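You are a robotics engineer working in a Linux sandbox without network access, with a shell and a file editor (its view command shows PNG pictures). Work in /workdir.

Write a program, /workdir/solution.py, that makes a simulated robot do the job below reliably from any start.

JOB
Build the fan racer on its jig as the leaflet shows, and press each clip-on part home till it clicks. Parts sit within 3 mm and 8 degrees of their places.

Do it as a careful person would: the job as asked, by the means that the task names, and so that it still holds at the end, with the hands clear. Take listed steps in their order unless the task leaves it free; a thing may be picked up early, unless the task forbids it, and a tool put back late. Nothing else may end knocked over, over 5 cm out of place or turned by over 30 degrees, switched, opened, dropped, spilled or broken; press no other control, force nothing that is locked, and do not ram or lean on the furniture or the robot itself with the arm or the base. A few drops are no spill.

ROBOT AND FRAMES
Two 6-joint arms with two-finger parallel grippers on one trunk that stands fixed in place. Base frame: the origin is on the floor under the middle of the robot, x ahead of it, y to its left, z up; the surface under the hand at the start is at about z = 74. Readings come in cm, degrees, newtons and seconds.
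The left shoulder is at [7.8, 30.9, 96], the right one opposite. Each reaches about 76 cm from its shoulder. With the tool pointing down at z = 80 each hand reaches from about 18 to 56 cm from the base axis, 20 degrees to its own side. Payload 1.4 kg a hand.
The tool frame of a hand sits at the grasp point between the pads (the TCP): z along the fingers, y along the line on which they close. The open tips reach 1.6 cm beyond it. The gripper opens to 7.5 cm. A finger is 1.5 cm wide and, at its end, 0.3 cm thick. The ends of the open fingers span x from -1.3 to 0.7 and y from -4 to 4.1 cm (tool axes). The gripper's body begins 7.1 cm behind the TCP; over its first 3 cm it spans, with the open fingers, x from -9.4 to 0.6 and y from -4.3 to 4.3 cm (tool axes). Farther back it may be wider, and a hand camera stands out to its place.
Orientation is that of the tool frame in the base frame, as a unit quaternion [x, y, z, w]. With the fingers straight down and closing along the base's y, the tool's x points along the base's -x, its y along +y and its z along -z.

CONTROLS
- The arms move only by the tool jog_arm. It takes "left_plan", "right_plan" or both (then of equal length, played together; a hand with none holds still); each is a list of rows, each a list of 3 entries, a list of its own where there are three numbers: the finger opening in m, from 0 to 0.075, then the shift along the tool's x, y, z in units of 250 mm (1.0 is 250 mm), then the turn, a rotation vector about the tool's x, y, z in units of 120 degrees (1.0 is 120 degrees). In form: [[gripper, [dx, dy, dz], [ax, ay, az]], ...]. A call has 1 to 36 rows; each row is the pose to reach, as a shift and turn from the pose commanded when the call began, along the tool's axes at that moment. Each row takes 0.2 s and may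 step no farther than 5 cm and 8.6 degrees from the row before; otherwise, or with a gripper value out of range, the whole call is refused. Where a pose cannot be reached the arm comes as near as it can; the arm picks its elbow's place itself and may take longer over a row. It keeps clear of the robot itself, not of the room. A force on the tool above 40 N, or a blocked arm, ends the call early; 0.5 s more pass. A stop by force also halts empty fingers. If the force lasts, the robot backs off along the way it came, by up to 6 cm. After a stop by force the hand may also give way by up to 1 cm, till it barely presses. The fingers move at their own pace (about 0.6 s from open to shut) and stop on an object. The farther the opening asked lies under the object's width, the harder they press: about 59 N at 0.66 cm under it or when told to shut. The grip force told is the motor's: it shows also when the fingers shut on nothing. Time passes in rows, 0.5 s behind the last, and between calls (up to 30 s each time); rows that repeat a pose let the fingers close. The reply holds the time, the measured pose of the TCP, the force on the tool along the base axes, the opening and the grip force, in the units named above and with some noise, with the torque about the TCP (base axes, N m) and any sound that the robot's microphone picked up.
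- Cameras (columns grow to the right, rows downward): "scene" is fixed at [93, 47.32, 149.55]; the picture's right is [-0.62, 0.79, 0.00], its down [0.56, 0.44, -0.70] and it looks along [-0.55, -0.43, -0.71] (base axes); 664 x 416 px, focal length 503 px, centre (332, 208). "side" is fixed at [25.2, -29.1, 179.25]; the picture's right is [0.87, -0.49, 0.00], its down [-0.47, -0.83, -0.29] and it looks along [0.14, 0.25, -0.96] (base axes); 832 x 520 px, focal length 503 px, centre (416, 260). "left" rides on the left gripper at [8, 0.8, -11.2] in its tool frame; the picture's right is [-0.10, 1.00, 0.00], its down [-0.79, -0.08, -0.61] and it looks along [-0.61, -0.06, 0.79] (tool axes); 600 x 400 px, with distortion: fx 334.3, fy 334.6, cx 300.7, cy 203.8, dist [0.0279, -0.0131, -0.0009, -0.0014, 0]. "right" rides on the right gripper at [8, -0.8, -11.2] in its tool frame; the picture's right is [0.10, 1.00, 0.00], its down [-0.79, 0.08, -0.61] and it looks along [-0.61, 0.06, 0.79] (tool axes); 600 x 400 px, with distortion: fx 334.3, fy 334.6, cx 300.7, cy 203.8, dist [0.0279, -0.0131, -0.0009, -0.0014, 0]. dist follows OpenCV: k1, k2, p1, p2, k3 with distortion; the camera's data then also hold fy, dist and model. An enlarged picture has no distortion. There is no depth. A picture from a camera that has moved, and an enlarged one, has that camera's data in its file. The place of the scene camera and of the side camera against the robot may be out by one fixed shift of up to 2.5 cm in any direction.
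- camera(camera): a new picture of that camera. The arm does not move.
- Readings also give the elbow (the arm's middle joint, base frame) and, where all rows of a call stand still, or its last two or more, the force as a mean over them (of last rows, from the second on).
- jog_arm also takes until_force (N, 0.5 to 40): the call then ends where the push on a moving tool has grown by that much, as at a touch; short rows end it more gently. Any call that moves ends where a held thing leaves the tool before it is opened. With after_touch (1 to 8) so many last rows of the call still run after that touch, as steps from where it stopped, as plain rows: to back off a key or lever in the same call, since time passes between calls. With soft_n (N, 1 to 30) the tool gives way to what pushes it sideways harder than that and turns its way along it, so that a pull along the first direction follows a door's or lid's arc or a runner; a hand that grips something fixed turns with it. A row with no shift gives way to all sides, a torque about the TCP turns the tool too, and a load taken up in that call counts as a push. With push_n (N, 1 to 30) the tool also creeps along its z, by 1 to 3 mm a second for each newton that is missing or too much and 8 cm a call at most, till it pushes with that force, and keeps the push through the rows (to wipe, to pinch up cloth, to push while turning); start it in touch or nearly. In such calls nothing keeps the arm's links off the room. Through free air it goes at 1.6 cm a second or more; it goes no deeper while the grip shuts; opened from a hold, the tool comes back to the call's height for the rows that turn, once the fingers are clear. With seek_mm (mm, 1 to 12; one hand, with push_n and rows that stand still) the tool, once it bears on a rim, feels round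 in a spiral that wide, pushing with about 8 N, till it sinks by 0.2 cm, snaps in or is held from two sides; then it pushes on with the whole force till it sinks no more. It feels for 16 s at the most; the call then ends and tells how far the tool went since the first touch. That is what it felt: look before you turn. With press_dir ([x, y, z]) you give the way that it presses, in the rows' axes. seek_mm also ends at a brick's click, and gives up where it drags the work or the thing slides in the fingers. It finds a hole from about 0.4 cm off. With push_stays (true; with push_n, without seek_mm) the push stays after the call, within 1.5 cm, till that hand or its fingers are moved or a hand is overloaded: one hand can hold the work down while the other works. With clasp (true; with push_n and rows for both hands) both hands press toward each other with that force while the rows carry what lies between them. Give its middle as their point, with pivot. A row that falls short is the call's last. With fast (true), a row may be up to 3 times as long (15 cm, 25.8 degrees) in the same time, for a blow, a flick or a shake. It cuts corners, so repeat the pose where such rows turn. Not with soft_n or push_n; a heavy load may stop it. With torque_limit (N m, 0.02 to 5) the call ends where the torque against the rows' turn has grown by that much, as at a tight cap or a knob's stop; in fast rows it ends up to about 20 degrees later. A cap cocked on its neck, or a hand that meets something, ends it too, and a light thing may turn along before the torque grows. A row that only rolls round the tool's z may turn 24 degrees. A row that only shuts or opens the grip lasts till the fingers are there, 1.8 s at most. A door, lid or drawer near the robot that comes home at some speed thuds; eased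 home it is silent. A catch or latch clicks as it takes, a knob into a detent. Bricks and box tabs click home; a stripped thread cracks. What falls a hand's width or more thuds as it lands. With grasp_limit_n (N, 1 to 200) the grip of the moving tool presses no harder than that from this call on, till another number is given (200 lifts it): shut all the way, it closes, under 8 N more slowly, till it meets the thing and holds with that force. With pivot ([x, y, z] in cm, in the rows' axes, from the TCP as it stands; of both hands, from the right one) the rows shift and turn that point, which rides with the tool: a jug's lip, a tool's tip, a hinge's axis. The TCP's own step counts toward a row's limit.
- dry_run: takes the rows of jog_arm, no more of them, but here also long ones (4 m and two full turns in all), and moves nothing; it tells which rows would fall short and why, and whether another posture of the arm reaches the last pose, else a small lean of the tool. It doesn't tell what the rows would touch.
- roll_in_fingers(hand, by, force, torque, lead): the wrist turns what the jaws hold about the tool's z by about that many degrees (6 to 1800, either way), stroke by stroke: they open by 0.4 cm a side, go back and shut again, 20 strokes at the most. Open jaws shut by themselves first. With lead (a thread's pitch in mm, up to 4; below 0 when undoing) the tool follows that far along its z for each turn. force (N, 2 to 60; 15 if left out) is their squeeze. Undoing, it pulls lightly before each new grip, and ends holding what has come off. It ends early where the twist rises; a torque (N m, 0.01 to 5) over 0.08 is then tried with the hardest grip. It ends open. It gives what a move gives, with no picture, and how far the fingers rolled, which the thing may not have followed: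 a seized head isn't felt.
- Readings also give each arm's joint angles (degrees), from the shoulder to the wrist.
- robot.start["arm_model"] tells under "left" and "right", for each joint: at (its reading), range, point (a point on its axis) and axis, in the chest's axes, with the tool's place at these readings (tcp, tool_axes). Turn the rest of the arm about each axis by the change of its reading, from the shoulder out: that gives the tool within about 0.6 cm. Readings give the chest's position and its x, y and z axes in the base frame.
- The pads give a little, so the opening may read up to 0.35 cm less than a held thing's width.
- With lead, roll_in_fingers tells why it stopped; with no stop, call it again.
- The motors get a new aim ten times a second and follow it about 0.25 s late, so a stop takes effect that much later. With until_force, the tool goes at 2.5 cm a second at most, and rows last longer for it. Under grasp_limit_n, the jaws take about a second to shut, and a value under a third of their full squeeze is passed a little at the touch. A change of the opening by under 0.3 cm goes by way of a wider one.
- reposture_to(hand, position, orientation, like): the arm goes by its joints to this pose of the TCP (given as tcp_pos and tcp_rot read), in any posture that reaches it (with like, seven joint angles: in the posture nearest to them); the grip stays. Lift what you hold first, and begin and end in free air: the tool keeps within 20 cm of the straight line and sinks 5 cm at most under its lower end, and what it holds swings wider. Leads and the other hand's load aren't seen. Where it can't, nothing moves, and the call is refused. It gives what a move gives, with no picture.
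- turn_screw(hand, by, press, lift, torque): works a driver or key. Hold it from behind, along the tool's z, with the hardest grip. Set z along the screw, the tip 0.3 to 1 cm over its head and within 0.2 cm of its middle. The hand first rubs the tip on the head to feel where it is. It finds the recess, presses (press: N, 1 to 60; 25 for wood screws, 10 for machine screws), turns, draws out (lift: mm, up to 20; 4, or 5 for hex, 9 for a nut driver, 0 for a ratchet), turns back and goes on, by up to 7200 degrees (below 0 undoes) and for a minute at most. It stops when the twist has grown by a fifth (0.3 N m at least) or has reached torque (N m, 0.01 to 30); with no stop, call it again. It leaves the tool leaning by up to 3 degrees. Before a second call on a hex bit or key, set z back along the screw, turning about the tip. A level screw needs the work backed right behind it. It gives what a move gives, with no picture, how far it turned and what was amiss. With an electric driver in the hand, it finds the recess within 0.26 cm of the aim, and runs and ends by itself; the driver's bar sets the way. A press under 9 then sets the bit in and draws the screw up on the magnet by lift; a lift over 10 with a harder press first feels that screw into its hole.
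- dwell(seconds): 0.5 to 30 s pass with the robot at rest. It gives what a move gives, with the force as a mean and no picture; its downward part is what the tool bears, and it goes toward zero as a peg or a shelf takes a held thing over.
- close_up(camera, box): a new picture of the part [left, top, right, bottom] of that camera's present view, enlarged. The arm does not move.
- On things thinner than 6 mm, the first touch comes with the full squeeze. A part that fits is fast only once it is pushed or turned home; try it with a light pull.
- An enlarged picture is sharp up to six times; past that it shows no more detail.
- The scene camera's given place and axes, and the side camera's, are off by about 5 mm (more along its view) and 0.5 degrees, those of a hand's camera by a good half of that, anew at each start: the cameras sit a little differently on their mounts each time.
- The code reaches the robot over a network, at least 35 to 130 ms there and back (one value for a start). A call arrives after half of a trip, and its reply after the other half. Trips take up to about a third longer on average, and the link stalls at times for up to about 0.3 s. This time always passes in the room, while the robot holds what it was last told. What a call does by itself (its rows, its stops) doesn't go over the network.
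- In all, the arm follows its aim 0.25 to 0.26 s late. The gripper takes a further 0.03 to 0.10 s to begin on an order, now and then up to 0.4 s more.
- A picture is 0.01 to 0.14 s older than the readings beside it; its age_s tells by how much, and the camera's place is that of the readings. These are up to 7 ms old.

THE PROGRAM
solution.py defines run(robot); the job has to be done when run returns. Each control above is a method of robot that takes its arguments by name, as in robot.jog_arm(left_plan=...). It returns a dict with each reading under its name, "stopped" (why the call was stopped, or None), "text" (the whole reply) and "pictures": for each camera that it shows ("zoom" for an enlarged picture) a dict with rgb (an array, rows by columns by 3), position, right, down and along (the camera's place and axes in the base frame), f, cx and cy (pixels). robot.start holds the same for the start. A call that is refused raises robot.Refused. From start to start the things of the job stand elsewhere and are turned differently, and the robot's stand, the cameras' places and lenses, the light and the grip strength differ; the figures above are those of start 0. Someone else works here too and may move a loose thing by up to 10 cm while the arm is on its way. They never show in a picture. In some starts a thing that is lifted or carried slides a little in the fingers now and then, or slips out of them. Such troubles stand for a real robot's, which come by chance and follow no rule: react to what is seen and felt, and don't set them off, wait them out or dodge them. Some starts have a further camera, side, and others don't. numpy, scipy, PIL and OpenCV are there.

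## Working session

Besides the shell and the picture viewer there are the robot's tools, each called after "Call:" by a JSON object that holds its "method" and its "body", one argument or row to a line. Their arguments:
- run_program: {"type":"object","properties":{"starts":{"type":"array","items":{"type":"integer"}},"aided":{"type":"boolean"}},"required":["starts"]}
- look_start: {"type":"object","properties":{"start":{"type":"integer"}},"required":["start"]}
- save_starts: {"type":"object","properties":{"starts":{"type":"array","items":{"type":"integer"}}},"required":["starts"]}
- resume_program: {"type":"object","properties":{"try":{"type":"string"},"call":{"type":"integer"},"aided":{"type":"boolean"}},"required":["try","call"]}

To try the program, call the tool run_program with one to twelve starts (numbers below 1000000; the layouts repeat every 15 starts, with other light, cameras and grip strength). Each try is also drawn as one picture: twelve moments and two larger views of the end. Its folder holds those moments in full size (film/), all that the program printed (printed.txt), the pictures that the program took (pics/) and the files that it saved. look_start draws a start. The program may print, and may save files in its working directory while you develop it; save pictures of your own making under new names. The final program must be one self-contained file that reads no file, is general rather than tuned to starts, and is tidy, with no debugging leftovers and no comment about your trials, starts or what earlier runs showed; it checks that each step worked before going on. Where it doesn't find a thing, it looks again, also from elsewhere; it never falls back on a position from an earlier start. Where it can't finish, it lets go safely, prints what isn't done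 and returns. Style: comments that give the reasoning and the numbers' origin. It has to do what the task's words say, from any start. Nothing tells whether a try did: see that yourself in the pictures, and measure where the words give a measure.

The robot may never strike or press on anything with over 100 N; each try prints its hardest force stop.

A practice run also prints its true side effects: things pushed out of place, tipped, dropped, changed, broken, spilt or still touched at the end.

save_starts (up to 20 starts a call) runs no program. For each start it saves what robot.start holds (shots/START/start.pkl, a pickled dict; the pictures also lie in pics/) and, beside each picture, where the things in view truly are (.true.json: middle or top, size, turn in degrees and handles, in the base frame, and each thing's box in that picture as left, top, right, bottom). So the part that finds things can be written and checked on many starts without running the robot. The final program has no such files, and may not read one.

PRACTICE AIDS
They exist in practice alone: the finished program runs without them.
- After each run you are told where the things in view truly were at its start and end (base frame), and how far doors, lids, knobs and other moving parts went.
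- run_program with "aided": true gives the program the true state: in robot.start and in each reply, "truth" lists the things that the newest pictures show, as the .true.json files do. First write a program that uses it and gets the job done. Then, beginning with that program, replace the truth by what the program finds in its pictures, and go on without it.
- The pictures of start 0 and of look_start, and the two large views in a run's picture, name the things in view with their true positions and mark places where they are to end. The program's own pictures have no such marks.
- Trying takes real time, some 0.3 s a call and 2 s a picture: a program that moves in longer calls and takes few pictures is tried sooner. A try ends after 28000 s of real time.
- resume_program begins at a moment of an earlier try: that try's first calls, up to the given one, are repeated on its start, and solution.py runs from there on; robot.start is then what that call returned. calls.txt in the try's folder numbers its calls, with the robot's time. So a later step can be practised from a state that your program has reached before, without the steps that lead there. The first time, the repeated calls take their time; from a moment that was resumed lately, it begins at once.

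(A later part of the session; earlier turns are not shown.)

```bash
cd /workdir && cat src/a_geo.py src/b_models.py
```

```text
import time
from functools import cached_property, lru_cache
from itertools import product

import cv2
import numpy as np
from scipy.spatial import ConvexHull
from scipy.spatial.transform import Rotation

# ---------------------------------------------------------------------------------------------
# Geometry. Lengths are in cm, poses are 4 x 4 matrices.
# ---------------------------------------------------------------------------------------------
EX, EY, EZ = np.eye(3)
rad, deg = np.radians, np.degrees
norm = np.linalg.norm


def unit(v):
    v = np.asarray(v, float)
    return v / np.maximum(norm(v, axis=-1, keepdims=True), 1e-12)


def rotv(v):
    """The rotation matrix of a rotation vector (radians)."""
    return cv2.Rodrigues(np.asarray(v, float))[0]


def logr(R):
    """The rotation vector of a rotation matrix."""
    return Rotation.from_matrix(R[:3, :3]).as_rotvec()


def pose(R=None, p=(0, 0, 0)):
    T = np.eye(4)
    if R is not None:
        T[:3, :3] = R
    T[:3, 3] = p
    return T


def shift(x, y, z):
    return pose(None, (x, y, z))


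def turn(axis, degrees):
    return pose(rotv(unit(axis) * rad(degrees)))


def inv(T):
    return pose(T[:3, :3].T, -T[:3, :3].T @ T[:3, 3])


def apply(T, points):
    return np.asarray(points, float) @ T[:3, :3].T + T[:3, 3]


def moved(T, v):
    """T shifted by v along the outer axes."""
    return pose(T[:3, :3], T[:3, 3] + v)


def nudged(T, twist):
    """T turned about its own origin by twist[:3] and shifted by twist[3:], in the outer axes."""
    return pose(rotv(twist[:3]) @ T[:3, :3], T[:3, 3] + twist[3:])


def gap(A, B):
    """The twist that nudges B to A."""
    return np.r_[logr(A[:3, :3] @ B[:3, :3].T), A[:3, 3] - B[:3, 3]]


def apart(A, B):
    """How far two poses differ, in cm and degrees."""
    g = gap(A, B)
    return norm(g[3:]), deg(norm(g[:3]))


def skew(v):
    return np.array([[0, -v[2], v[1]], [v[2], 0, -v[0]], [-v[1], v[0], 0]])


def aligning(a, b):
    """The least rotation that takes the direction a to the direction b."""
    c = np.cross(a, b)
    if norm(c) < 1e-9 and np.dot(a, b) < 0:
        return rotv(unit(np.cross(a, [0.31, 0.55, 0.77])) * np.pi)
    return rotv(unit(c) * np.arctan2(norm(c), np.dot(a, b)))


class Piece:
    """A convex solid of one paint: the hull of some points, grown by a rounding radius. A smooth one
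    stands for a curved surface and shows no creases."""

    def __init__(self, points, paint, rounding=0.0, trust=1.0, smooth=False):
        points = np.asarray(points, float)
        hull = ConvexHull(points)
        same = np.abs(hull.equations[:, None] - hull.equations[None]).max(2) < 1e-5
        firsts, face = np.unique(same.argmax(1), return_inverse=True)
        self.normals = hull.equations[firsts, :3]
        self.levels = rounding - hull.equations[firsts, 3]
        edges = [(*np.delete(hull.simplices[i], k), face[i], face[j])
                 for i, others in enumerate(hull.neighbors) for k, j in enumerate(others)
                 if i < j and face[i] != face[j]]
        edges = np.array(edges)
        self.ends = points[edges[:, :2]]
        self.sides = edges[:, 2:]
        self.corners = points[hull.vertices]
        self.middle = (self.corners.min(0) + self.corners.max(0)) / 2
        self.radius = norm(self.corners - self.middle, axis=1).max() + 1.8 * rounding
        self.paint, self.rounding, self.trust, self.smooth = paint, rounding, trust, smooth


def box(xs, ys, zs, paint, rounding=0.0, trust=1.0):
    spans = [(min(s) + rounding, max(s) - rounding) for s in (xs, ys, zs)]
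    return Piece(list(product(*spans)), paint, rounding, trust)


def slab(half_x, half_y, corner, zs, paint, rounding=0.0, at=(0, 0), facets=3):
    """An upright block whose plan has round corners."""
    arc = rad(np.linspace(0, 90, facets + 1))
    plan = [(sx * (half_x - corner + (corner - rounding) * np.cos(a)) + at[0],
             sy * (half_y - corner + (corner - rounding) * np.sin(a)) + at[1])
            for a in arc for sx in (-1, 1) for sy in (-1, 1)]
    return Piece([(x, y, z) for x, y in plan for z in (zs[0] + rounding, zs[1] - rounding)], paint, rounding)


def lathe(profile, axis, at, paint, facets=20, trust=1.0, smooth=False):
    """A convex solid of revolution from (height, radius) pairs along the axis with that number."""
    arc = np.arange(facets) * 2 * np.pi / facets
    fair = 2 / (1 + np.cos(np.pi / facets))     # so that the facets lie as far in as the corners lie out
    points = [(h, r * fair * np.cos(a), r * fair * np.sin(a)) for h, r in profile for a in arc]
    return Piece(np.roll(points, axis, axis=1) + at, paint, trust=trust, smooth=smooth)


def prism(outline, axis, span, paint, rounding=0.0, trust=1.0):
    """An outline in the two other axes (in their natural order), drawn out along the axis with that number."""
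    return Piece([np.insert(np.array(p, float), axis, h) for p in outline for h in span], paint, rounding, trust)


def cast(origin, rays, solids):
    """What each ray meets first among solids, a list of (pieces, pose): its range, the solid's
    number (-1 for none), the piece's paint and the normal there."""
    n = len(rays)
    reach, who = np.full(n, 1e4), np.full(n, -1)
    paint, normal = np.full(n, -1), np.zeros((n, 3))
    for number, (pieces, T) in enumerate(solids):
        o, d = (origin - T[:3, 3]) @ T[:3, :3], rays @ T[:3, :3]
        to = np.array([p.middle for p in pieces]) - o
        clear = (to ** 2).sum(1) - np.array([p.radius for p in pieces]) ** 2
        near = (d @ to.T > np.sqrt(np.maximum(clear, 0))) | (clear < 0)
        for k in np.flatnonzero(near.any(0)):
            piece, which = pieces[k], np.flatnonzero(near[:, k])
            slope = d[which] @ piece.normals.T
            t = (piece.levels - piece.normals @ o) / np.where(np.abs(slope) < 1e-9, 1e-9, slope)
            entry = np.where(slope < 0, t, -1e9)
            face, first = entry.argmax(1), entry.max(1)
            hit = (first < np.where(slope < 0, 1e9, t).min(1)) & (first > 0) & (first < reach[which])
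            which = which[hit]
            reach[which], who[which], paint[which] = first[hit], number, piece.paint
            normal[which] = piece.normals[face[hit]] @ T[:3, :3].T
    return reach, who, paint, normal


def skyline(pieces, T, xs, ys):
    """The height of the top of some pieces at the pose T over a grid; -inf beside them."""
    top = np.full((len(xs), len(ys)), -np.inf, np.float32)
    for piece in pieces:
        corners, normals = apply(T, piece.corners), piece.normals @ T[:3, :3].T
        rows, columns = (slice(*np.searchsorted(line, (c.min() - piece.rounding, c.max() + piece.rounding)))
                         for line, c in zip((xs, ys), corners.T))
        room = piece.levels + normals @ T[:3, 3] - xs[rows, None, None] * normals[:, 0] - ys[columns, None] * normals[:, 1]
        upward = normals[:, 2] > -1e-6
        heights = room / np.where(upward, np.maximum(normals[:, 2], 1e-6), normals[:, 2])
        high, low = heights[..., upward].min(-1), heights[..., ~upward].max(-1)
        top[rows, columns] = np.maximum(top[rows, columns], np.where(low <= high, high, -np.inf))
    return top


def corners_of(pieces):
    return np.vstack([p.corners + p.rounding * np.sign(p.corners - p.middle) for p in pieces])

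# ---------------------------------------------------------------------------------------------
# Models
# ---------------------------------------------------------------------------------------------
# Each paint's usual tone in the pictures (log red/green, log blue/green, log brightness), and how much
# each of the three varies with light and shade.
PAINTS = dict(
    MAT=((-0.23, -0.19, 4.32), (0.05, 0.04, 0.35)), WOOD=((0.17, -0.29, 4.86), (0.07, 0.09, 0.4)),
    BOARD=((0.25, -0.38, 4.1), (0.07, 0.07, 0.6)), WHITE=((0.05, -0.08, 5.05), (0.05, 0.05, 0.4)),
    LABEL=((0.08, -0.16, 5.1), (0.05, 0.05, 0.4)), COPPER=((0.54, -0.46, 4.3), (0.1, 0.1, 0.4)),
    BRASS=((0.2, -0.45, 4.5), (0.07, 0.12, 0.4)), BLACK=((0.0, -0.04, 3.7), (0.07, 0.06, 0.55)),
    BLUE=((-0.43, 0.38, 4.3), (0.12, 0.07, 0.5)), ORANGE=((0.66, -0.76, 4.3), (0.1, 0.17, 0.4)),
    RED=((1.02, -0.16, 4.0), (0.17, 0.08, 0.5)), YELLOW=((0.21, -1.18, 4.66), (0.05, 0.2, 0.35)),
    PINK=((0.49, 0.07, 5.0), (0.1, 0.05, 0.35)), STEEL=((-0.02, -0.06, 4.6), (0.09, 0.09, 0.55)),
    CHROME=((-0.2, -0.2, 4.05), (0.18, 0.1, 0.5)), PRINT=((-0.28, 0.22, 4.4), (0.26, 0.2, 0.5)),
    HIDDEN=((0.03, -0.07, 3.8), (0.07, 0.07, 0.55)), ROOM=((0.05, -0.08, 4.6), (0.25, 0.25, 0.9)))
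(MAT, WOOD, BOARD, WHITE, LABEL, COPPER, BRASS, BLACK, BLUE, ORANGE, RED, YELLOW, PINK, STEEL, CHROME, PRINT,
 HIDDEN, ROOM) = range(len(PAINTS))
TONES, PLAY = np.array(list(PAINTS.values())).swapaxes(0, 1)

# All sizes below were measured by fitting these shapes to close views of the kit. A part's frame is the
# one it has on the car: x toward the rear, z up, the origin in the middle of its underside.
BOTH = (-1, 1)
TABLE_Z, MAT_Z, PLATE_Z = 74.0, 75.2, 76.6
MAT_HALF = np.array([15.95, 36.9])
AXLES = (-9.0, 2.0)
WHEEL, MOTOR_RADIUS, GUARD_MIDDLE = 1.86, 1.38, 4.39


def peg(x, y, paint=WHITE, z=0.0, tall=0.8):
    return lathe([(z, 0.245), (z + tall - 0.18, 0.245), (z + tall, 0.12)], 2, (x, y, 0), paint, 12)


def wall(inner, out, thick, tall, axis, span, paint, lip=0.17, slope=0.23):
    """An upright wall whose inner top edge is chamfered; out is 1 or -1, tall its two heights."""
    foot, top = tall
    section = ((0, foot), (thick, foot), (thick, top), (thick - lip, top), (0, top - slope))
    return prism([(inner + out * u, z) for u, z in section], axis, span, paint)


def mat_model():
    """The mat with its label and rails on the table. The origin is the middle of its top."""
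    xs, ys = np.outer(MAT_HALF, BOTH)
    pieces = [box(xs, ys, (-0.03, 0), MAT), box(xs, ys, (-1.2, -0.03), BOARD, trust=0),
              box((-15.54, -13.55), (-7.45, 7.45), (-0.02, 0.005), LABEL),
              box((-19, 70), (-75, 60), (-3, -1.2), WOOD, trust=0)]
    return pieces + [box((4.74, 12.3), (y - 0.21, y + 0.21), (0, 0.37), BOARD, trust=0.5) for y in (21.21, 23.73, 29.74, 32.28)]


def chassis_model():
    """The chassis on its jig. The origin is the middle of the plate's top."""
    pieces = [slab(13.42, 2.41, 0.53, (-0.58, 0), WHITE, 0.04), box((-14, 14), (-2.4, 2.4), (-1.4, -0.58), BOARD, trust=0.3)]
    pieces += [peg(x, 0) for x in (4.6, 6.6, 11.5, 12.55)]
    for s in BOTH:
        pieces.append(box((s * 13.45, s * 14.02), (-1.61, 1.61), (-0.58, -0.17), BOARD, 0.03, 0.5))
        pieces += [box((x - 0.9, x + 0.9), (s * 2.44, s * 3.0), (-1.4, -0.17), BOARD, 0.03, 0.5) for x in (-3.7, 7.8)]
        pieces += [peg(-12.4, s * 0.9), peg(-4.5, s * 1.93), peg(-0.7, s * 0.7, BRASS), peg(10, s * 2.0)]
        pieces.append(box((-2.03, 4.39), (s * 0.51, s * 0.89), (-0.1, 0.005), COPPER))
        for a in AXLES:
            pieces += [peg(a + s * 0.9, 0), box((a - 0.18, a + 0.18), (s * 1.7, s * 2.31), (0, 0.44), WHITE)]
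            pieces += [wall(a + t * 0.18, t, 0.48, (0, 1.2), 1, (s * 1.7, s * 2.31), WHITE, 0.23, 0.36) for t in BOTH]
        end = -4.525 + s * 2.475     # the battery's bay
        pieces.append(wall(end, s, 0.31, (0, 0.7), 1, (-1.35, 1.35), WHITE))
        pieces += [wall(t * 1.35, t, 0.31, (0, 0.7), 0, (end + s * 0.31, end - s * 0.6), WHITE) for t in BOTH]
    return pieces


def wheels_model():
    """Its origin is the middle of the axle."""
    tyres = [lathe([(s * 2.61, WHEEL), (s * 3.47, WHEEL)], 1, (0, 0, 0), BLACK, 24) for s in BOTH]
    return tyres + [lathe([(-2.61, 0.15), (2.61, 0.15)], 1, (0, 0, 0), STEEL, 10)]


def battery_model():
    top, inside = (1.56, 1.684), (-1.29, 1.29)
    return [box((-2.43, 2.11), (-1.32, 1.32), (0, 1.68), PRINT, 0.1),
            box((-2.4, -1.11), inside, top, WHITE, 0.05), box((1.67, 2.08), inside, top, WHITE, 0.05),
            box((2, 2.114), (-1.22, 1.22), (0.1, 1.58), BLACK, trust=0),
            box((-2.434, -2.3), (-1.22, 1.22), (0.1, 1.58), CHROME, trust=0),
            *(lathe([(2.11, r), (2.44, r)], 0, (0, y, 0.84), STEEL, 8, 0.2) for y, r in ((-0.65, 0.27), (0.65, 0.37)))]


def bridge(half_x, half_y, tall, inner, under, paint):
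    """A bar on two legs."""
    xs = (-half_x, half_x)
    legs = [box(xs, (s * inner, s * half_y), (0, under + 0.1), paint, 0.05) for s in BOTH]
    return [box(xs, (-half_y, half_y), (under, tall), paint, 0.05)] + legs


def keeper_model():
    legs = [box((s * 0.25, s * 1.395), (-1.4, 1.4), (0, 0.95), BLUE, 0.06) for s in BOTH]
    return [box((-1.395, 1.395), (-1.4, 1.4), (0.85, 1.49), BLUE, 0.06)] + legs


def bumper_model():
    return [slab(1.2, 2.89, 0.82, (0, 1.25), ORANGE, 0.06)] + [peg(0, s * 1.9, ORANGE, 1.25, 0.75) for s in BOTH]


def lamp_model():
    dome = [(0.95, 0.71), (1.26, 0.7), (1.6, 0.59), (1.78, 0.33)]
    return [lathe([(0, 0.75), (0.95, 0.75)], 2, (0, 0, 0), CHROME), lathe(dome, 2, (0, 0, 0), YELLOW, smooth=True)]


def pylon_model():
    pieces = [slab(1.8, 1.29, 0.25, (0, 1.15), ORANGE, 0.06, facets=2),
              box((-1.17, 1.17), (-0.84, 0.84), (1.05, 2.7), ORANGE, 0.08), box((-2.26, 2.26), (-1.74, 1.74), (2.63, 3.0), ORANGE)]
    for s in BOTH:
        pieces += [wall(s * 1.43, s, 0.31, (3.0, 4.0), 0, (-2.26, 2.26), ORANGE),
                   wall(s * 1.95, s, 0.31, (3.0, 3.55), 1, (-1.43, 1.43), ORANGE),
                   box((-1.25, 1.25), (s * 1.74, s * 2.1), (2.75, 3.05), ORANGE, trust=0.3)]
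        pieces += [wall(t * 0.93, t, 0.32, (3.05, 4.0), 1, (s * 1.74, s * 2.1), ORANGE, 0.1) for t in BOTH]
    return pieces


def motor_model():
    """Its origin is the middle of the can; the shaft points along x."""
    r, at = MOTOR_RADIUS, (0, 0, 0)
    return [lathe([(-1.885, r - 0.06), (-1.825, r), (1.825, r), (1.885, r - 0.06)], 0, at, STEEL, 24),
            lathe([(-2.16, 0.49), (2.14, 0.49)], 0, at, STEEL, 12), lathe([(2.14, 0.115), (3.3, 0.115)], 0, at, STEEL, 10)]


def propeller_model():
    """Its z runs along the hub, from the mouth of the hole to the nose. A station of a blade is its
    radius, its two edges and their heights."""
    stations = ((0.4, 0.5, -0.4, 0.88, 0.2), (1.0, 1.04, -0.77, 0.9, 0.12), (1.6, 1.3, -0.96, 0.89, 0.12),
                (2.2, 1.35, -1.0, 0.87, 0.14), (2.8, 1.16, -0.8, 0.79, 0.2), (3.39, 0.7, -0.23, 0.65, 0.38))
    rims = np.array([[(r, y, z + skin) for y, z in ((a, za), (b, zb)) for skin in (-0.03, 0.03)] for r, a, b, za, zb in stations])
    blades = [Piece(apply(turn(EZ, angle), rims[k:k + 2].reshape(-1, 3)), PINK, smooth=True)
              for angle in (63.3, 183.3, 303.3) for k in range(len(rims) - 1)]
    return [lathe([(0, 0.6), (0.9, 0.56), (1.0, 0.45)], 2, (0, 0, 0), PINK, 14)] + blades


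def guard_model():
    """The spokes lie in its rear face."""
    def ring(radii, xs, count, trust):
        fair, step = 2 / (1 + np.cos(np.pi / count)), 2 * np.pi / count
        return [prism([(fair * r * np.sin(a), GUARD_MIDDLE - fair * r * np.cos(a)) for r in radii for a in (k * step, (k + 1) * step)],
                      0, xs, BLACK, trust=trust) for k in range(count)]

    rear = (0.3, 0.59)
    spoke = np.array([(0, r, w) for r in (0.95, 3.72) for w in (-0.09, 0.09)])
    spokes = [prism(apply(turn(EX, 60 * k), spoke)[:, 1:] + (0, GUARD_MIDDLE), 0, rear, BLACK, trust=0.3) for k in range(6)]
    rings = ring((3.71, 3.97), (-0.59, 0.59), 24, 1) + ring((2.15, 2.33), rear, 12, 0.2) + ring((0.72, 0.96), rear, 8, 0.2)
    return [box((-0.59, 0.59), (-2.41, 2.41), (0, 1.07), BLACK, 0.04)] + rings + spokes


def fin_model():
    blade = [(-0.9, 1.1), (0.9, 1.1), (2.38, 3.4), (2.38, 7.25), (0.35, 7.25), (-0.9, 4.37)]
    return [slab(1.06, 0.8, 0.32, (0, 1.15), ORANGE, 0.06, facets=2), prism(blade, 1, (-0.1, 0.1), ORANGE)]


SHAPES = dict(
    wheels=wheels_model(), keeper=keeper_model(), battery=battery_model(), bumper=bumper_model(), lamp=lamp_model(),
    jumper=[slab(0.7, 1.3, 0.35, (0, 1.97), RED, 0.1)], strap=bridge(0.8, 2.41, 2.15, 1.46, 1.8, BLACK),
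    pylon=pylon_model(), motor=motor_model(), clamp=bridge(0.9, 2.1, 2.97, 1.76, 2.67, BLUE),
    propeller=propeller_model(), guard=guard_model(), fin=fin_model())
MAT_SHAPE, CHASSIS_SHAPE = mat_model(), chassis_model()
MAT_LINES = np.array([[(x, -36, 0), (x, 36, 0)] for x in range(-15, 16, 5)] + [[(-15, y, 0), (15, y, 0)] for y in range(-35, 36, 5)], float)
CHASSIS_ON_MAT = shift(4.52, 0.02, PLATE_Z - MAT_Z) @ turn(EZ, -90)
MOTOR_ON_MAT = shift(10.0, -30.37, MOTOR_RADIUS) @ turn(EZ, -90)
PROPELLER_ON_MAT = shift(0.5, -30.47, 1.0) @ turn(EZ, -90)
GUARD_ON_MAT = shift(-0.48, -21.98, 0) @ turn(EZ, -90)

# A finger's sections from its tip back: z, the x of its slanting edge, and how far its inner and its
# outer face lie outside the opening. Its straight edge is at x = 0.6.
TIP = 1.6
FINGER = np.array([(TIP, -0.58, 0.01, 0.31), (-1.08, -3.0, 0.09, 0.78), (-5, -6.7, 0.45, 2.38), (-7.2, -9.4, 0.6, 2.9)])


def fingers_model(opening, paint, grown=0.0):
    r = 0.06
    sections = [[(x, opening / 2 + y, min(z, TIP - r)) for x in (back + r, 0.6 - r) for y in (inner + r, outer - r)]
                for z, back, inner, outer in FINGER]
    return [Piece(np.vstack(sections[k:k + 2]) * (1, s, 1), paint, r + grown, trust=k < 2, smooth=True) for s in BOTH for k in range(3)]
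```

```bash
cd /workdir && cat src/b_parts.py src/c_fit.py
```

```text
def across(axis, low, high=None, slack=0.035):
    """A pair of faces to pinch: a frame whose z is the axis across them, and their heights in it."""
    return pose(aligning(unit(axis), EZ)), low, -low if high is None else high, slack


def turns(axis, count):
    return np.array([turn(axis, 360 * k / count) for k in range(count)])


class Kind:
    """What is to be known about handling one kind of part.

    pinches: its pairs of faces; alike: the turns that leave it looking the same; lead: how far
    over its seat it first meets the car; presses: where a fingertip can press it home, if it clips on."""

    def __init__(self, pinches, alike=turns(EZ, 2), lead=0.8, presses=(), spins=None):
        self.spins = alike if spins is None else spins
        self.pinches, self.alike, self.lead, self.presses = pinches, alike, lead, np.array(presses, float)


AS_IT_IS = turns(EZ, 1)
KINDS = dict(
    wheels=Kind([across(EX, -WHEEL)], lead=0.75),
    keeper=Kind([across(EX, -1.395), across(EY, -1.4), across(EZ, 0, 1.49)], presses=[(0, 0, 1.49)]),
    battery=Kind([across(EX, -2.43, 2.44), across(EY, -1.32), across(EZ, 0, 1.68)], AS_IT_IS, 0.7),
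    jumper=Kind([across(EX, -0.7), across(EY, -1.3), across(EZ, 0, 1.97)], presses=[(0, 0, 1.97)]),
    strap=Kind([across(EX, -0.8), across(EY, -2.41)], presses=[(0, 0, 2.15)]),
    bumper=Kind([across(EX, -1.2), across(EY, -2.89), across(EZ, 0, 1.25)], presses=[(0, 0, 1.25)]),
    lamp=Kind([across(EX, -0.75, slack=0.05)], turns(EZ, 20), 0.75, [(0, 0, 1.78)]),
    pylon=Kind([across(EX, -2.26), across(EY, -2.1)], presses=[(0, 0, 3.0)]),
    motor=Kind([across(EX, -1.885), across(EY, -MOTOR_RADIUS)], AS_IT_IS, 1.0),
    clamp=Kind([across(EX, -0.9), across(EY, -2.1)], lead=0.95, presses=[(0, 0, 2.97)]),
    propeller=Kind([], turns(EZ, 3), 1.0, [(0, 0, 1.0)], turns(EZ, 36)),
    fin=Kind([across(EX, -1.06), across(EY, -0.1), across(EY, -0.8), across(EX, -0.9, 2.38)], AS_IT_IS, presses=[(1.3, 0, 7.25)]),
    guard=Kind([across(EX, -0.59)], AS_IT_IS, presses=[(0, 0, 8.36)]))

# The leaflet's steps in their order: each part with its seat on the chassis. The far lamp goes on before
# the near one, over which the fingers pass, and the fin before the guard, which would be in their way.
STEPS = [("wheels", shift(AXLES[0], 0, 0.6)), ("wheels", shift(AXLES[1], 0, 0.6)),
         ("keeper", shift(AXLES[0], 0, 0)), ("keeper", shift(AXLES[1], 0, 0)),
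         ("battery", shift(-4.52, 0, 0)), ("jumper", shift(-0.7, 0, 0)), ("strap", shift(-4.5, 0, 0)),
         ("bumper", shift(-12.4, 0, 0)), ("lamp", shift(-12.4, 1.9, 1.25)), ("lamp", shift(-12.4, -1.9, 1.25)),
         ("pylon", shift(5.6, 0, 0)), ("motor", shift(5.6, 0, 3.0 + MOTOR_RADIUS)), ("clamp", shift(5.6, 0, 3.05)),
         ("propeller", shift(8.1, 0, 3.0 + MOTOR_RADIUS) @ turn(EY, 90)),
         ("fin", shift(12.03, 0, 0)), ("guard", shift(10, 0, 0))]

# ---------------------------------------------------------------------------------------------
# Measuring: the edges of the models are fitted to the edges in the pictures.
# ---------------------------------------------------------------------------------------------
class Node:
    """An unknown pose, with what is believed about it before any picture is looked at."""

    def __init__(self, T, cm=None, degrees=None, spread=None):
        self.T, self.prior = T.copy(), T.copy()
        self.free = cm is not None or spread is not None
        if cm is not None:
            spread = np.diag(np.r_[rad(np.ones(3) * degrees), np.ones(3) * cm] ** 2)
        self.spread = spread if self.free else np.zeros((6, 6))
        self.firmness = np.linalg.inv(spread) if self.free else None


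class Thing:
    """A model at a pose. Only things with a weight have their edges measured; all of them hide others."""

    def __init__(self, pieces, node, weight=1.0, lines=None):
        self.pieces, self.weight, self.lines = pieces, weight, lines
        self.node = node if isinstance(node, Node) else Node(node)


def camera_pose(picture):
    u, _, v = np.linalg.svd(np.array([picture["right"], picture["down"], picture["along"]], float).T)
    return pose(u @ v, picture["position"])


def tones(rgb):
    """Two hues and the brightness as logarithms, so that light and colour cast only add to them."""
    r, g, b = np.moveaxis(np.log(np.asarray(rgb, np.float32) + 8), -1, 0)
    return np.stack([r - g, b - g, (r + g + b) / 3], -1)


class View:
    """A picture without distortion, the node of its camera, and the fingers that stand in its way."""

    def __init__(self, picture, eye, tint=(0, 0), hand=None):
        rgb = np.ascontiguousarray(picture["rgb"][..., :3])
        self.f, self.centre = float(picture["f"]), np.array([picture["cx"], picture["cy"]], float)
        if picture.get("dist") is not None:
            K = np.array([[self.f, 0, self.centre[0] - 0.5], [0, self.f, self.centre[1] - 0.5], [0, 0, 1]])
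            raw = K.copy()
            raw[1, 1] = picture.get("fy", self.f)
            rgb = cv2.undistort(rgb, raw, np.array(picture["dist"], float), None, K)
        self.rgb = cv2.GaussianBlur(rgb.astype(np.float32), (0, 0), 0.7)
        self.size = np.array(rgb.shape[1::-1])
        self.eye, self.tint, self.hand = eye, np.r_[tint, 0], hand

    def pixels(self, points):
        inside = apply(inv(self.eye.T), points)
        return inside[..., :2] / np.maximum(inside[..., 2:], 1e-3) * self.f + self.centre

    def rays(self, pixels):
        flat = (np.asarray(pixels, float) - self.centre) / self.f
        return unit(np.concatenate([flat, np.ones(flat.shape[:-1] + (1,))], -1)) @ self.eye.T[:3, :3].T

    def on_level(self, pixels, z):
        rays, origin = self.rays(pixels), self.eye.T[:3, 3]
        return origin + rays * (z - origin[2]) / np.minimum(rays[..., 2:], -1e-3)

    def holds(self, pixels, margin=0):
        return ((pixels > margin) & (pixels < self.size - margin)).all(-1)

    def colours(self, pixels):
        where = np.asarray(pixels - 0.5, np.float32).reshape(len(pixels), -1, 2)
        found = cv2.remap(self.rgb, where, None, cv2.INTER_LINEAR, borderMode=cv2.BORDER_REPLICATE)
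        return found.reshape(pixels.shape[:-1] + (3,))

    def solids(self, things):
        found = [(t.pieces, t.node.T) for t in things]
        return found + [(self.hand[0], self.eye.T @ self.hand[1])] if self.hand else found


def model_edges(thing, origin):
    """The outlines and creases of a thing as seen from origin: their ends, the way out of the
    solid, whether each is an outline, whether it is smooth, its rounding and how far it is trusted."""
    T, found = thing.node.T, []
    o = (origin - T[:3, 3]) @ T[:3, :3]
    for piece in thing.pieces:
        if not piece.trust:
            continue
        a, b = piece.normals[piece.sides[:, 0]], piece.normals[piece.sides[:, 1]]
        to = o - piece.ends[:, 0]
        front_a, front_b = (a * to).sum(1) > 0, (b * to).sum(1) > 0
        outline = front_a != front_b
        crease = front_a & front_b & ((a * b).sum(1) < 0.8) & (not piece.smooth)     # it bends by over 37 degrees
        keep = outline | crease
        ends, outline, mean = piece.ends[keep], outline[keep], unit(a + b)[keep]
        across = unit(np.cross(ends[:, 1] - ends[:, 0], to[keep]))
        across *= np.where((across * mean).sum(1) < 0, -1, 1)[:, None]
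        ends = ends + piece.rounding * np.where(outline[:, None], across, mean)[:, None]
        found.append(np.c_[ends.reshape(-1, 6), across, outline,
                           np.full((len(ends), 3), (piece.smooth, piece.rounding, piece.trust))])
    found = np.vstack(found) if found else np.zeros((0, 13))
    ends, out = apply(T, found[:, :6].reshape(-1, 2, 3)), found[:, 6:9] @ T[:3, :3].T
    return ends, out, *(found[:, 9:11].T > 0), *found[:, 11:].T


def spaced(view, ends, spacing):
    """Points about spacing pixels apart on those parts of some segments that lie in the view, and
    the segment of each."""
    inside = apply(inv(view.eye.T), ends)
    low, high = np.zeros(len(ends)), np.ones(len(ends))
    (left, top), (right, bottom) = (4 - view.centre) / view.f, (view.size - 4 - view.centre) / view.f
    for wall in ((1, 0, -left), (-1, 0, right), (0, 1, -top), (0, -1, bottom)):
        a, b = (inside @ wall).T
        cut = a / np.where(np.abs(a - b) < 1e-9, 1e-9, a - b)
        low, high = np.where(a < 0, np.maximum(low, cut), low), np.where(b < 0, np.minimum(high, cut), high)
        high[(a < 0) & (b < 0)] = -1
    cuts = np.c_[low, np.maximum(low, high)]
    tips = inside[:, :1] + cuts[..., None] * (inside[:, 1:] - inside[:, :1])
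    depth = np.maximum(tips[..., 2], 1e-3)
    length = norm(np.diff(tips[..., :2] / depth[..., None], axis=1)[:, 0], axis=1) * view.f
    golden = np.arange(len(ends)) * 0.618 % 1      # short segments take turns at getting a point
    counts = np.where(high > low, np.minimum(length / spacing + golden, 40), 0).astype(int)
    which = np.repeat(np.arange(len(ends)), counts)
    s = (np.arange(len(which)) - np.repeat(np.cumsum(counts) - counts, counts) + 0.5) / counts[which]
    s = s * depth[which, 0] / (s * depth[which, 0] + (1 - s) * depth[which, 1])     # evenly in the picture
    s = cuts[which, 0] + s * (cuts[which, 1] - cuts[which, 0])
    return ends[which, 0] + s[:, None] * (ends[which, 1] - ends[which, 0]), which


class Marks:
    """Points on the visible edges (or printed lines) of one thing in one view, and where they are found."""

    def __init__(self, view, things, thing, spacing, printed=False):
        self.view, self.thing, self.printed = view, thing, printed
        origin, T = view.eye.T[:3, 3], thing.node.T
        if printed:
            ends = apply(T, thing.lines)
            out, outline = np.cross(ends[:, 1] - ends[:, 0], EZ), np.zeros(len(ends), bool)
            smooth, rounding, trust = outline, np.zeros(len(ends)), np.ones(len(ends))
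        else:
            ends, out, outline, smooth, rounding, trust = model_edges(thing, origin)
        points, which = spaced(view, ends, spacing)
        self.count = len(points)
        if not self.count:
            return
        far = norm(points - origin, axis=1)
        pixels = view.pixels(points)
        along = unit(view.pixels(points + 0.01 * unit(ends[which, 1] - ends[which, 0])) - pixels)
        across = along[:, ::-1] * (1, -1)
        across *= np.where(((view.pixels(points + 0.01 * unit(out[which])) - pixels) * across).sum(1) < 0, -1, 1)[:, None]
        # A ray to each side tells whether the edge is in sight and which colours meet there.
        side = (1.5 + 0.5 * rounding[which] * view.f / far)[:, None] * across
        side = side * 4 if printed else side
        solids, me = view.solids(things), things.index(thing)
        hits = cast(origin, view.rays(np.vstack([pixels - side, pixels + side])), solids)
        reach, who, paint, normal = (h.reshape(2, self.count, *h.shape[1:]) for h in hits)
        slack = 0.25 + 8 * norm(side, axis=1) * far / view.f
        keep = (who[0] == me) & (np.abs(reach[0] - far) < slack) & (reach[1] > far - slack)
        keep &= (who[1] == me) | (outline[which] & (reach[1] > far - 0.3))
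        keep &= (paint[1] != HIDDEN) & (paint[0] != HIDDEN)
        if printed:
            keep &= (paint == MAT).all(0)
        else:
            keep &= (paint[0] != paint[1]) | (((normal[0] * normal[1]).sum(1) < 0.85) & ~smooth[which])
        self.count = int(keep.sum())
        self.points, self.across = apply(inv(T), points[keep]), across[keep]
        self.paint, self.lit = paint[:, keep], normal[:, keep, 2]
        self.scale = view.f / far[keep]
        # The points of one edge err together, so a long edge counts for less than their number.
        crowd = np.bincount(which[keep], minlength=1)[which[keep]] * spacing / self.scale
        self.trust = trust[which[keep]] * thing.weight * spacing / self.scale / np.sqrt(0.3 * np.maximum(crowd, 0.3))
        self.trust = np.minimum(self.trust, thing.weight) * np.where(self.paint[0] == self.paint[1], 0.4, 1)

    def search(self, reach):
        """Finds the likeliest edge within reach pixels across each point."""
        view = self.view
        self.pixels = view.pixels(apply(self.thing.node.T, self.points))
        steps = np.arange(-reach - 4, reach + 5)
        grid = self.pixels[:, None] + steps[:, None] * self.across[:, None]
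        along = (self.across[:, ::-1] * (1, -1))[:, None]
        rgb = sum(view.colours(grid + k * along) for k in (-2, 0, 2)) / 3
        tone = tones(rgb) - view.tint
        at = lambda a, k: a[:, 3 + k:len(steps) - 3 + k]
        if self.printed:
            light = tone[..., 2]
            strength = at(light, 0) - (at(light, -3) + at(light, 3)) / 2
            ridge = at(light, 0) - np.maximum(at(light, -3), at(light, 3))
            hue = ((at(tone, 3) + at(tone, -3))[..., :2] / 2 - TONES[MAT, :2]) / 0.2
            score = np.clip(ridge / 0.06, 0, 1) * np.exp(-0.5 * (hue ** 2).sum(-1))
        else:
            inner, outer = (at(tone, -2) + at(tone, -3)) / 2, (at(tone, 2) + at(tone, 3)) / 2
            strength = norm(at(rgb, 1) - at(rgb, -1), axis=-1) / (at(rgb, 0).mean(-1) + 25) ** 0.5
            want, play = TONES[self.paint][:, :, None], PLAY[self.paint][:, :, None]
            same = (self.paint[0] == self.paint[1])[:, None, None]
            step = want[0] - want[1] + 0.4 * (self.lit[0] - self.lit[1])[:, None, None] * EZ
            bleed = 0.2 * norm(step[..., :2], axis=-1, keepdims=True)     # a bright paint tints its neighbour
            miss = ((inner - outer - step) / (np.hypot(*play) * np.where(same, (1, 1, 0.7), 1) + bleed)) ** 2
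            for seen, k in ((inner, 0), (outer, 1)):
                miss[..., :2] += 0.5 * ((seen - want[k])[..., :2] / (np.hypot(play[k][..., :2], 0.06) + bleed)) ** 2
            score = strength ** 2 / (strength ** 2 + 0.6) / (1 + miss.sum(-1) / 6) ** 3
        before, here, after = strength[:, :-2], strength[:, 1:-1], strength[:, 2:]
        score = score[:, 1:-1] * ((here >= before) & (here > after)) * view.holds(grid[:, 4:-4], 3)
        best = (score / (1 + (steps[4:-4] / reach) ** 2)).argmax(1)
        before, here, after, self.score = (a[np.arange(self.count), best] for a in (before, here, after, score))
        self.offset = steps[4:-4][best] + 0.5 * (after - before) / np.maximum(2 * here - before - after, 1e-6)
        self.score = np.minimum(self.score / 0.5, 1)

    def errors(self):
        """How far the found edges lie from the model's (pixels), and how that changes as a point moves."""
        view, points = self.view, apply(self.thing.node.T, self.points)
        inside = apply(inv(view.eye.T), points)
        error = self.offset - ((view.pixels(points) - self.pixels) * self.across).sum(1)
        slope = np.c_[self.across, -(self.across * inside[:, :2]).sum(1) / inside[:, 2]] * view.f / inside[:, 2:]
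        return error, slope @ view.eye.T[:3, :3].T, points

    def noise(self):
        """An edge is found to about half a pixel, and the models are right to about 0.15 mm."""
        return np.hypot(0.45, 0.015 * self.scale)


class Tie:
    """The belief that one node (a held part) keeps the pose relative in the frame of another (a camera)."""

    def __init__(self, carrier, rider, relative, spread):
        self.carrier, self.rider, self.relative, self.firmness = carrier, rider, relative, np.linalg.inv(spread)

    def terms(self):
        R, arm = self.carrier.T[:3, :3], self.rider.T[:3, 3] - self.carrier.T[:3, 3]
        by_rider = np.kron(np.eye(2), R.T)
        by_carrier = -by_rider @ np.block([[np.eye(3), np.zeros((3, 3))], [-skew(arm), np.eye(3)]])
        return gap(inv(self.carrier.T) @ self.rider.T, self.relative), by_carrier, by_rider


class Fit:
    """Fits all free nodes of some views and things at once, searching ever closer (reaches, in cm at
    the thing) to where the last round left the edges."""

    def __init__(self, views, things, reaches=(0.5, 0.25, 0.12, 0.06), tie=None, spacing=7):
        nodes = [v.eye for v in views] + [t.node for t in things] + ([tie.carrier, tie.rider] if tie else [])
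        self.nodes = [n for n in dict.fromkeys(nodes) if n.free]
        self.tie = tie
        for reach in reaches:
            self.marks = []
            for view, thing in product(views, things):
                if thing.weight and (view.eye.free or thing.node.free or not self.nodes):
                    sparse = spacing if thing.node.free else 2 * spacing
                    self.marks.append(Marks(view, things, thing, sparse))
                    if thing.lines is not None and reach < 1.6:     # farther off, one line passes for the next
                        self.marks.append(Marks(view, things, thing, sparse, printed=True))
            self.marks = [m for m in self.marks if m.count]
            for m in self.marks:
                m.reach = int(np.clip(reach * np.median(m.scale), 3, 60))
                m.search(m.reach)
            for narrowing in (1, 0.5, 0.25, 0.15):
                self.improve(narrowing)

    def span(self, node):
        k = 6 * self.nodes.index(node)
        return slice(k, k + 6)

    def improve(self, narrowing):
        """One Gauss-Newton step, in which edges that are far off count for little."""
        n = 6 * len(self.nodes)
        H, g = np.zeros((n, n)), np.zeros(n)
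        for node in self.nodes:
            H[self.span(node), self.span(node)] += node.firmness
            g[self.span(node)] += node.firmness @ gap(node.prior, node.T)
        for m in self.marks:
            error, slope, points = m.errors()
            noise = m.noise()
            m.agreed = m.score / (1 + (error / np.maximum(2.5 * noise, narrowing * m.reach)) ** 2) ** 2
            J = np.zeros((m.count, n))
            for node, sign in ((m.thing.node, 1), (m.view.eye, -1)):
                if node.free:
                    J[:, self.span(node)] += sign * np.c_[np.cross(points - node.T[:3, 3], slope), slope]
            weighted = J.T * (m.agreed * m.trust / noise ** 2)
            H, g = H + weighted @ J, g + weighted @ error
        if self.tie:
            error, J = self.tie_terms()
            H, g = H + J.T @ self.tie.firmness @ J, g - J.T @ self.tie.firmness @ error
        self.spread = np.linalg.inv(H)
        step = self.spread @ g
        for node in self.nodes:
            node.T = nudged(node.T, step[self.span(node)])
            node.spread = self.spread[self.span(node), self.span(node)]

    def tie_terms(self):
        error, by_carrier, by_rider = self.tie.terms()
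        J = np.zeros((6, 6 * len(self.nodes)))
        for node, by in ((self.tie.carrier, by_carrier), (self.tie.rider, by_rider)):
            if node.free:
                J[:, self.span(node)] = by
        return error, J

    def support(self, thing=None, view=None, printed=False):
        """The share of the expected edges that was found in its place, and how many were expected."""
        chosen = [m for m in self.marks
                  if thing in (None, m.thing) and view in (None, m.view) and m.printed == printed]
        total = sum(m.trust.sum() for m in chosen)
        return sum((m.agreed * m.trust).sum() for m in chosen) / max(total, 1e-6), sum(m.count for m in chosen)


def mat_tint(rgb, tint=(0, 0)):
    """The colour cast of a picture: how far its commonest green lies from the mat's usual one."""
    hues = tones(rgb[::4, ::4, :3]).reshape(-1, 3)[:, :2] - TONES[MAT, :2]
    found = np.array(tint, float)
    for width in (0.15, 0.1, 0.07, 0.05, 0.05):
        weight = np.exp(-0.5 * ((hues - found) ** 2).sum(1) / width ** 2) * (hues[:, 0] < 0.24)
        found = weight @ hues / max(weight.sum(), 1e-6)
    return found if weight.mean() > 0.02 else np.array(tint, float)


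def paint_odds(rgb, tint):
    """For each pixel, how likely each paint is."""
    tone = tones(rgb) - tint
    miss = (((tone[..., None, :] - TONES) / PLAY) ** 2).sum(-1)
    like = (1 + miss / 8) ** -5.5 / PLAY.prod(1)
    like[..., [HIDDEN, CHROME, PRINT]] = 0
    return like / like.sum(-1, keepdims=True)


def align_roughly(view, things, rng):
    """Moves a camera, within what is believed of it, to where the colours of its picture agree best with
    the things. The edge fit takes over from there."""
    eye, cell = view.eye, view.size[0] / 100
    columns, rows = np.meshgrid(*(np.arange(cell / 2, n, cell) for n in view.size))
    rays = view.rays(np.c_[columns.ravel(), rows.ravel()])
    reach, who, paint, _ = cast(eye.T[:3, 3], rays, view.solids(things))
    painted = paint.reshape(rows.shape).astype(np.float32)
    hidden = cv2.dilate((painted == HIDDEN).astype(np.uint8), np.ones((3, 3))) > 0
    kernel = np.ones((9, 9))
    border = (cv2.dilate(painted, kernel) != cv2.erode(painted, kernel)) & ~hidden & (painted >= 0)
    chosen = rng.permutation(np.flatnonzero(border))[:1500]
    if len(chosen) < 50:
        return
    points, paint = eye.T[:3, 3] + rays[chosen] * reach[chosen, None], paint[chosen]
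    weight = np.bincount(paint)[paint] ** -0.4      # small patches tell more than their size
    odds = paint_odds(cv2.resize(view.rgb, None, fx=2 / cell, fy=2 / cell, interpolation=cv2.INTER_AREA), view.tint)
    for alike in ([WOOD, BOARD, LABEL, BRASS], [WHITE, LABEL, STEEL], [BLACK, STEEL], [ORANGE, COPPER]):
        odds[..., alike] = np.maximum(odds[..., alike], 0.7 * odds[..., alike].sum(-1, keepdims=True))
    odds[..., [CHROME, PRINT]] = odds[..., [MAT, BLUE]]
    blind = cv2.resize(hidden.astype(np.uint8), odds.shape[1::-1], interpolation=cv2.INTER_NEAREST) > 0
    odds[blind] = 0.4
    mean, spread, firmness = np.zeros(6), 2 * eye.spread, np.linalg.inv(eye.spread)
    for blur in (3, 2.5, 2, 1.5, 1, 1):
        soft = cv2.copyMakeBorder(cv2.GaussianBlur(odds.astype(np.float32), (0, 0), blur), 1, 1, 1, 1, cv2.BORDER_CONSTANT)
        soft[[0, -1]] = soft[:, [0, -1]] = 0.4
        twists = rng.multivariate_normal(mean, spread, 400)
        turns = Rotation.from_rotvec(twists[:, :3]).as_matrix() @ eye.T[:3, :3]
        inside = (points - eye.T[:3, 3] - twists[:, None, 3:]) @ turns
        at = (inside[..., :2] / np.maximum(inside[..., 2:], 1e-3) * view.f + view.centre) * 2 / cell + 1
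        at = np.clip(at, 0, np.array(soft.shape[1::-1]) - 1).astype(int)
        score = soft[at[..., 1], at[..., 0], paint] @ weight / weight.sum()
        best = twists[np.argsort(0.001 * (twists @ firmness * twists).sum(1) - score)[:30]]
        mean, spread = best.mean(0), 1.3 * np.cov(best.T) + 0.003 * eye.spread
    eye.T = nudged(eye.T, mean)
```

```bash
cd /workdir && cat src/d_arm.py
```

```text
# ---------------------------------------------------------------------------------------------
# The arms. Their joints here are: azimuth, shoulder, elbow, wrist pitch, wrist side and roll (degrees).
# ---------------------------------------------------------------------------------------------
# The links' sizes follow from the robot's arm model. The limits keep some degrees from the joints' ends,
# and the elbow away from the stretched arm.
SIDES = dict(left=1, right=-1)
UPPER_ARM, FOREARM, CRANK, WRIST_LINK = 26.4, 25.224, 13.762, 7.4
WRIST_TO_TCP = np.array([4.4, 0, 16.63])
LOWEST, HIGHEST = np.array([-95, -40, 30, -85, -80, -114]), np.array([95, 110, 165, 85, 80, 114])
# Friction: a joint comes to rest this far behind its aim when it has turned down, or up (measured in free air).
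LAG = np.array([[-0.22, -1.08, -0.55, -0.45, -0.41, -0.35], [0.25, 0.78, 0.68, 0.45, 0.41, 0.35]])
WIDEST = 7.5


def shoulder_of(side):
    return np.array([6.0, 30.0 * SIDES[side], 96.0])


def forward(side, joints):
    """The tool's pose at some joint angles, and how it turns and shifts per degree of each."""
    azimuth, shoulder, elbow, pitch, lean, roll = np.moveaxis(rad(joints), -1, 0)[..., None]
    out, across = np.cos(azimuth) * EX + np.sin(azimuth) * EY, np.cos(azimuth) * EY - np.sin(azimuth) * EX
    toward = lambda angle: np.sin(angle) * out + np.cos(angle) * EZ
    link = toward(shoulder + elbow + pitch)
    steps = [0 * out + shoulder_of(side), 2 * out, UPPER_ARM * toward(shoulder),
             FOREARM * toward(shoulder + elbow - rad(CRANK)), WRIST_LINK * link, 0 * out]
    hinges = np.cumsum(np.stack(steps, -2), -2)
    z, level = np.cos(lean) * link + np.sin(lean) * across, np.cross(across, link)
    x = np.cos(roll) * level + np.sin(roll) * np.cross(z, level)
    T = np.zeros(x.shape[:-1] + (4, 4)) + np.eye(4)
    T[..., :3, :3] = np.stack([x, np.cross(z, x), z], -1)
    T[..., :3, 3] = hinges[..., 5, :] + T[..., :3, :3] @ WRIST_TO_TCP
    axes = np.stack([0 * out + EZ, across, across, across, -level, z], -2)
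    rates = np.concatenate([axes, np.cross(axes, T[..., None, :3, 3] - hinges)], -1)
    return T, rad(np.swapaxes(rates, -1, -2))


def inverse(side, T):
    """The joint angles for some tool poses; out of reach, the elbow comes out stretched."""
    x, z = T[..., :3, 0], T[..., :3, 2]
    wrist = T[..., :3, 3] - T[..., :3, :3] @ WRIST_TO_TCP - shoulder_of(side)
    out = unit(wrist * (1, 1, 0))
    across = np.cross(EZ, out)
    dot = lambda a, b: (a * b).sum(-1)
    link = unit(z - dot(z, across)[..., None] * across)
    far, high = dot(wrist - WRIST_LINK * link, out) - 2, (wrist - WRIST_LINK * link)[..., 2]
    bend = np.arccos(np.clip((far ** 2 + high ** 2 - UPPER_ARM ** 2 - FOREARM ** 2) / (2 * UPPER_ARM * FOREARM), -1, 1))
    shoulder = np.arctan2(far, high) - np.arctan2(FOREARM * np.sin(bend), UPPER_ARM + FOREARM * np.cos(bend))
    elbow, level = bend + rad(CRANK), np.cross(across, link)
    pitch = np.arctan2(dot(link, out), link[..., 2]) % (2 * np.pi) - shoulder - elbow
    return deg(np.stack([np.arctan2(out[..., 1], out[..., 0]), shoulder, elbow, pitch, np.arcsin(np.clip(dot(z, across), -1, 1)),
                         np.arctan2(dot(x, np.cross(z, level)), dot(x, level))], -1))


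def leeway(joints):
    """How many degrees the joint that is nearest to its limit has left."""
    return np.minimum(joints - LOWEST, HIGHEST - joints).min(-1)


class Flex:
    """How an arm's true pose differs from its readings, learnt by a Kalman filter from its camera.

    Each joint is off by a constant, by its sag, by a gain, by the play in its gears and by a remainder
    that is forgotten as the arm moves on. The robot's place and the tool's mount are a little off too."""

    def __init__(self, side):
        self.side = side
        self.values = np.zeros(42)
        self.values[18:24] = (-0.15, 0, 0, 0, -0.1, -0.1)
        self.rest = np.array([0.1, 0.12, 0.15, 0.2, 0.2, 0.25])
        self.spread = np.diag(np.r_[[2] * 6, 0.01, [0.8] * 4, 0.01, [0.2] * 6, [0.06] * 6, self.rest,
                                    0.003, 0.003, 0.01, 1.5, 1.5, 0.7, [0.005] * 3, [0.3] * 3] ** 2)

    def features(self, joints, slack):
        levers = deg(forward(self.side, joints)[1][..., 5, :]) / (1, 50, 30, 15, 15, 15)
        terms = (1, levers, rad(joints - (0, 30, 90, 45, 0, 0)), slack, 1)
        return np.stack(np.broadcast_arrays(*terms), -2)

    def bend(self, joints, slack=0):
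        return (self.features(joints, slack) * self.values[:30].reshape(5, 6)).sum(-2)

    @property
    def play(self):
        return self.values[18:24]

    def mounts(self):
        return nudged(np.eye(4), self.values[30:36]), nudged(np.eye(4), self.values[36:])

    def tool(self, angles):
        """The tool's true pose at some true joint angles."""
        stand, mount = self.mounts()
        return stand @ forward(self.side, angles)[0] @ mount

    def angles(self, T):
        stand, mount = self.mounts()
        return inverse(self.side, inv(stand) @ T @ inv(mount))

    def slopes(self, joints, slack, point):
        """How a frame that rides on the tool at this point turns and shifts with each of the values."""
        T, rates = forward(self.side, joints + self.bend(joints, slack))
        carried = lambda arm: np.block([[np.eye(3), np.zeros((3, 3))], [-skew(arm), np.eye(3)]])
        arm = T[:3, :3] @ point
        by_joints = np.hstack([rates * row for row in self.features(joints, slack)])
        return carried(arm) @ np.c_[by_joints, carried(T[:3, 3]), np.kron(np.eye(2), T[:3, :3])]

    def forget(self, travel):
        """The remainder is new after some 25 degrees of travel."""
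        kept = np.ones(42)
        kept[24:30] = np.exp(-travel / 25)
        self.values *= kept
        self.spread *= np.outer(kept, kept)
        self.spread[24:30, 24:30] += np.diag(self.rest ** 2 * (1 - kept[24:30] ** 2))

    def unsettle(self, degrees):
        self.spread[24:30, 24:30] += np.diag((self.rest / self.rest[0] * degrees) ** 2)

    def learn(self, slopes, node):
        """Takes in what a fit has made of a node whose prior came from these slopes."""
        expected = slopes @ self.spread @ slopes.T
        gain = self.spread @ slopes.T @ np.linalg.inv(expected)
        self.values += gain @ gap(node.T, node.prior)
        self.spread -= gain @ (expected - node.spread) @ gain.T


class Arm:
    """One arm, steered by its true joint angles: the readings plus what Flex adds to them."""

    def __init__(self, robot, side):
        self.robot, self.side, self.flex = robot, side, Flex(side)
        self.opening, self.slack, self.aim = WIDEST, np.zeros(6), None
        self.joints = inverse(side, self.pose_in(robot.start))
        self.note(robot.start)
        self.eye_read = inv(self.pose_in(robot.start)) @ camera_pose(robot.start["pictures"][side])
        self.eye = self.eye_read.copy()

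    def pose_in(self, reply):
        return pose(Rotation.from_quat(reply[f"{self.side}_tcp_rot"]).as_matrix(), reply[f"{self.side}_tcp_pos"])

    def note_pose(self, T):
        joints = inverse(self.side, T)
        self.slack = np.clip(self.slack + (joints - self.joints) / 0.15, -1, 1)     # the play is about 0.15 degrees each way
        self.flex.forget(norm(joints - self.joints))
        self.joints = joints

    def note(self, reply):
        self.note_pose(self.pose_in(reply))
        self.width, self.force = reply[f"{self.side}_width"], np.array(reply[f"{self.side}_wrist_force"])
        self.reply = reply
        return reply

    @property
    def angles(self):
        return self.joints + self.flex.bend(self.joints, self.slack)

    @property
    def tool(self):
        return self.flex.tool(self.angles)

    def readings_for(self, angles):
        return angles - self.flex.bend(angles - self.flex.bend(angles))

    def regain_aim(self):
        """Rows count from the last aim, which a stop leaves unknown; a move to a given pose sets it anew."""
        self.aim = forward(self.side, self.joints)[0]
        self.note(self.robot.reposture_to(hand=self.side, position=self.aim[:3, 3].tolist(),
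                                          orientation=Rotation.from_matrix(self.aim[:3, :3]).as_quat().tolist()))

    def send(self, aims, **options):
        """Plays some aims (poses as the arm reads them), cut into rows that are short enough."""
        rows, last = [], self.aim
        for aim in aims:
            step = gap(aim, last)
            count = int(max(norm(step[3:]) / 4.8, deg(norm(step[:3])) / 8.3)) + 1
            rows += [nudged(last, step * k / count) for k in range(1, count)] + [aim]
            last = aim
        for first in range(0, len(rows), 36):
            chunk = rows[first:first + 36]
            plan = [[self.opening / 100, (D[:3, 3] / 25).tolist(), (deg(logr(D)) / 120).tolist()] for D in inv(self.aim) @ chunk]
            self.aim = chunk[-1]
            self.note(self.robot.jog_arm(**{f"{self.side}_plan": plan}, **options))
            if self.reply["stopped"]:
                self.aim = None
                break
        return self.reply

    def aims_for(self, way):
        """The aims that take the joints along a way of true angles. A joint that is to move is aimed ahead
        by its friction and play; one that is to stay is aimed at the middle of its dead band."""
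        aims, angles, slack = [], self.angles, self.slack
        for goal in way:
            heading = np.sign(goal - angles) * (np.abs(goal - angles) > 0.012)
            angles, slack = np.where(heading, goal, angles), np.where(heading, heading, slack)
            joints = angles - self.flex.bend(self.readings_for(angles), slack)
            aims.append(joints + LAG.mean(0) + heading * (LAG[1] - LAG[0]) / 2)
        return list(forward(self.side, np.array(aims))[0])

    def follow(self, way, rest=0, **options):
        if self.aim is None:
            self.regain_aim()
        aims = self.aims_for(way)
        return self.send(aims + aims[-1:] * rest, **options)

    def line_to(self, goal, step):
        """The true angles along the straight line to a pose, in steps that shrink toward its end."""
        start = self.tool
        twist = gap(goal, start)
        length, left = max(norm(twist[3:]), deg(norm(twist[:3])) / 3, 1e-6), [0.0]
        while left[0] + 1.5 * min(step, 0.25 + 0.7 * left[0]) < length:
            left.insert(0, left[0] + min(step, 0.25 + 0.7 * left[0]))
        return list(self.flex.angles(np.array([nudged(start, twist * (1 - d / length)) for d in left])))

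    def move(self, goal, step=2.5, **options):
        return self.follow(self.line_to(goal, step), **options)

    def settle(self, goal, back, within, point=(0, 0, TIP), tries=6):
        """Comes to a pose from the direction back, till a point on the tool is within so many cm of its
        place across that direction. The joints stick and slip, so each arrival differs by about a
        millimetre; coming anew leaves them all leaning the way on."""
        lead = np.zeros(3)
        for attempt in range(tries + 1):
            miss = apply(goal, point) - apply(self.tool, point)
            along = miss @ back
            off = norm(miss - along * back)
            if attempt == tries or (off < within * (1 + 0.12 * attempt) and abs(along) < 0.15):
                return off
            lead += miss * (0.4 if attempt else 0)
            self.follow(self.flex.angles(np.array([moved(goal, lead + back * d) for d in (0.5, 0.5, 0.25, 0)])))

    def grip(self, opening, **options):
        """Sets the fingers and waits for them."""
        self.opening = float(np.clip(opening, 0, WIDEST))
        if self.aim is None:
            self.regain_aim()
        return self.send([self.aim], **options)
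```

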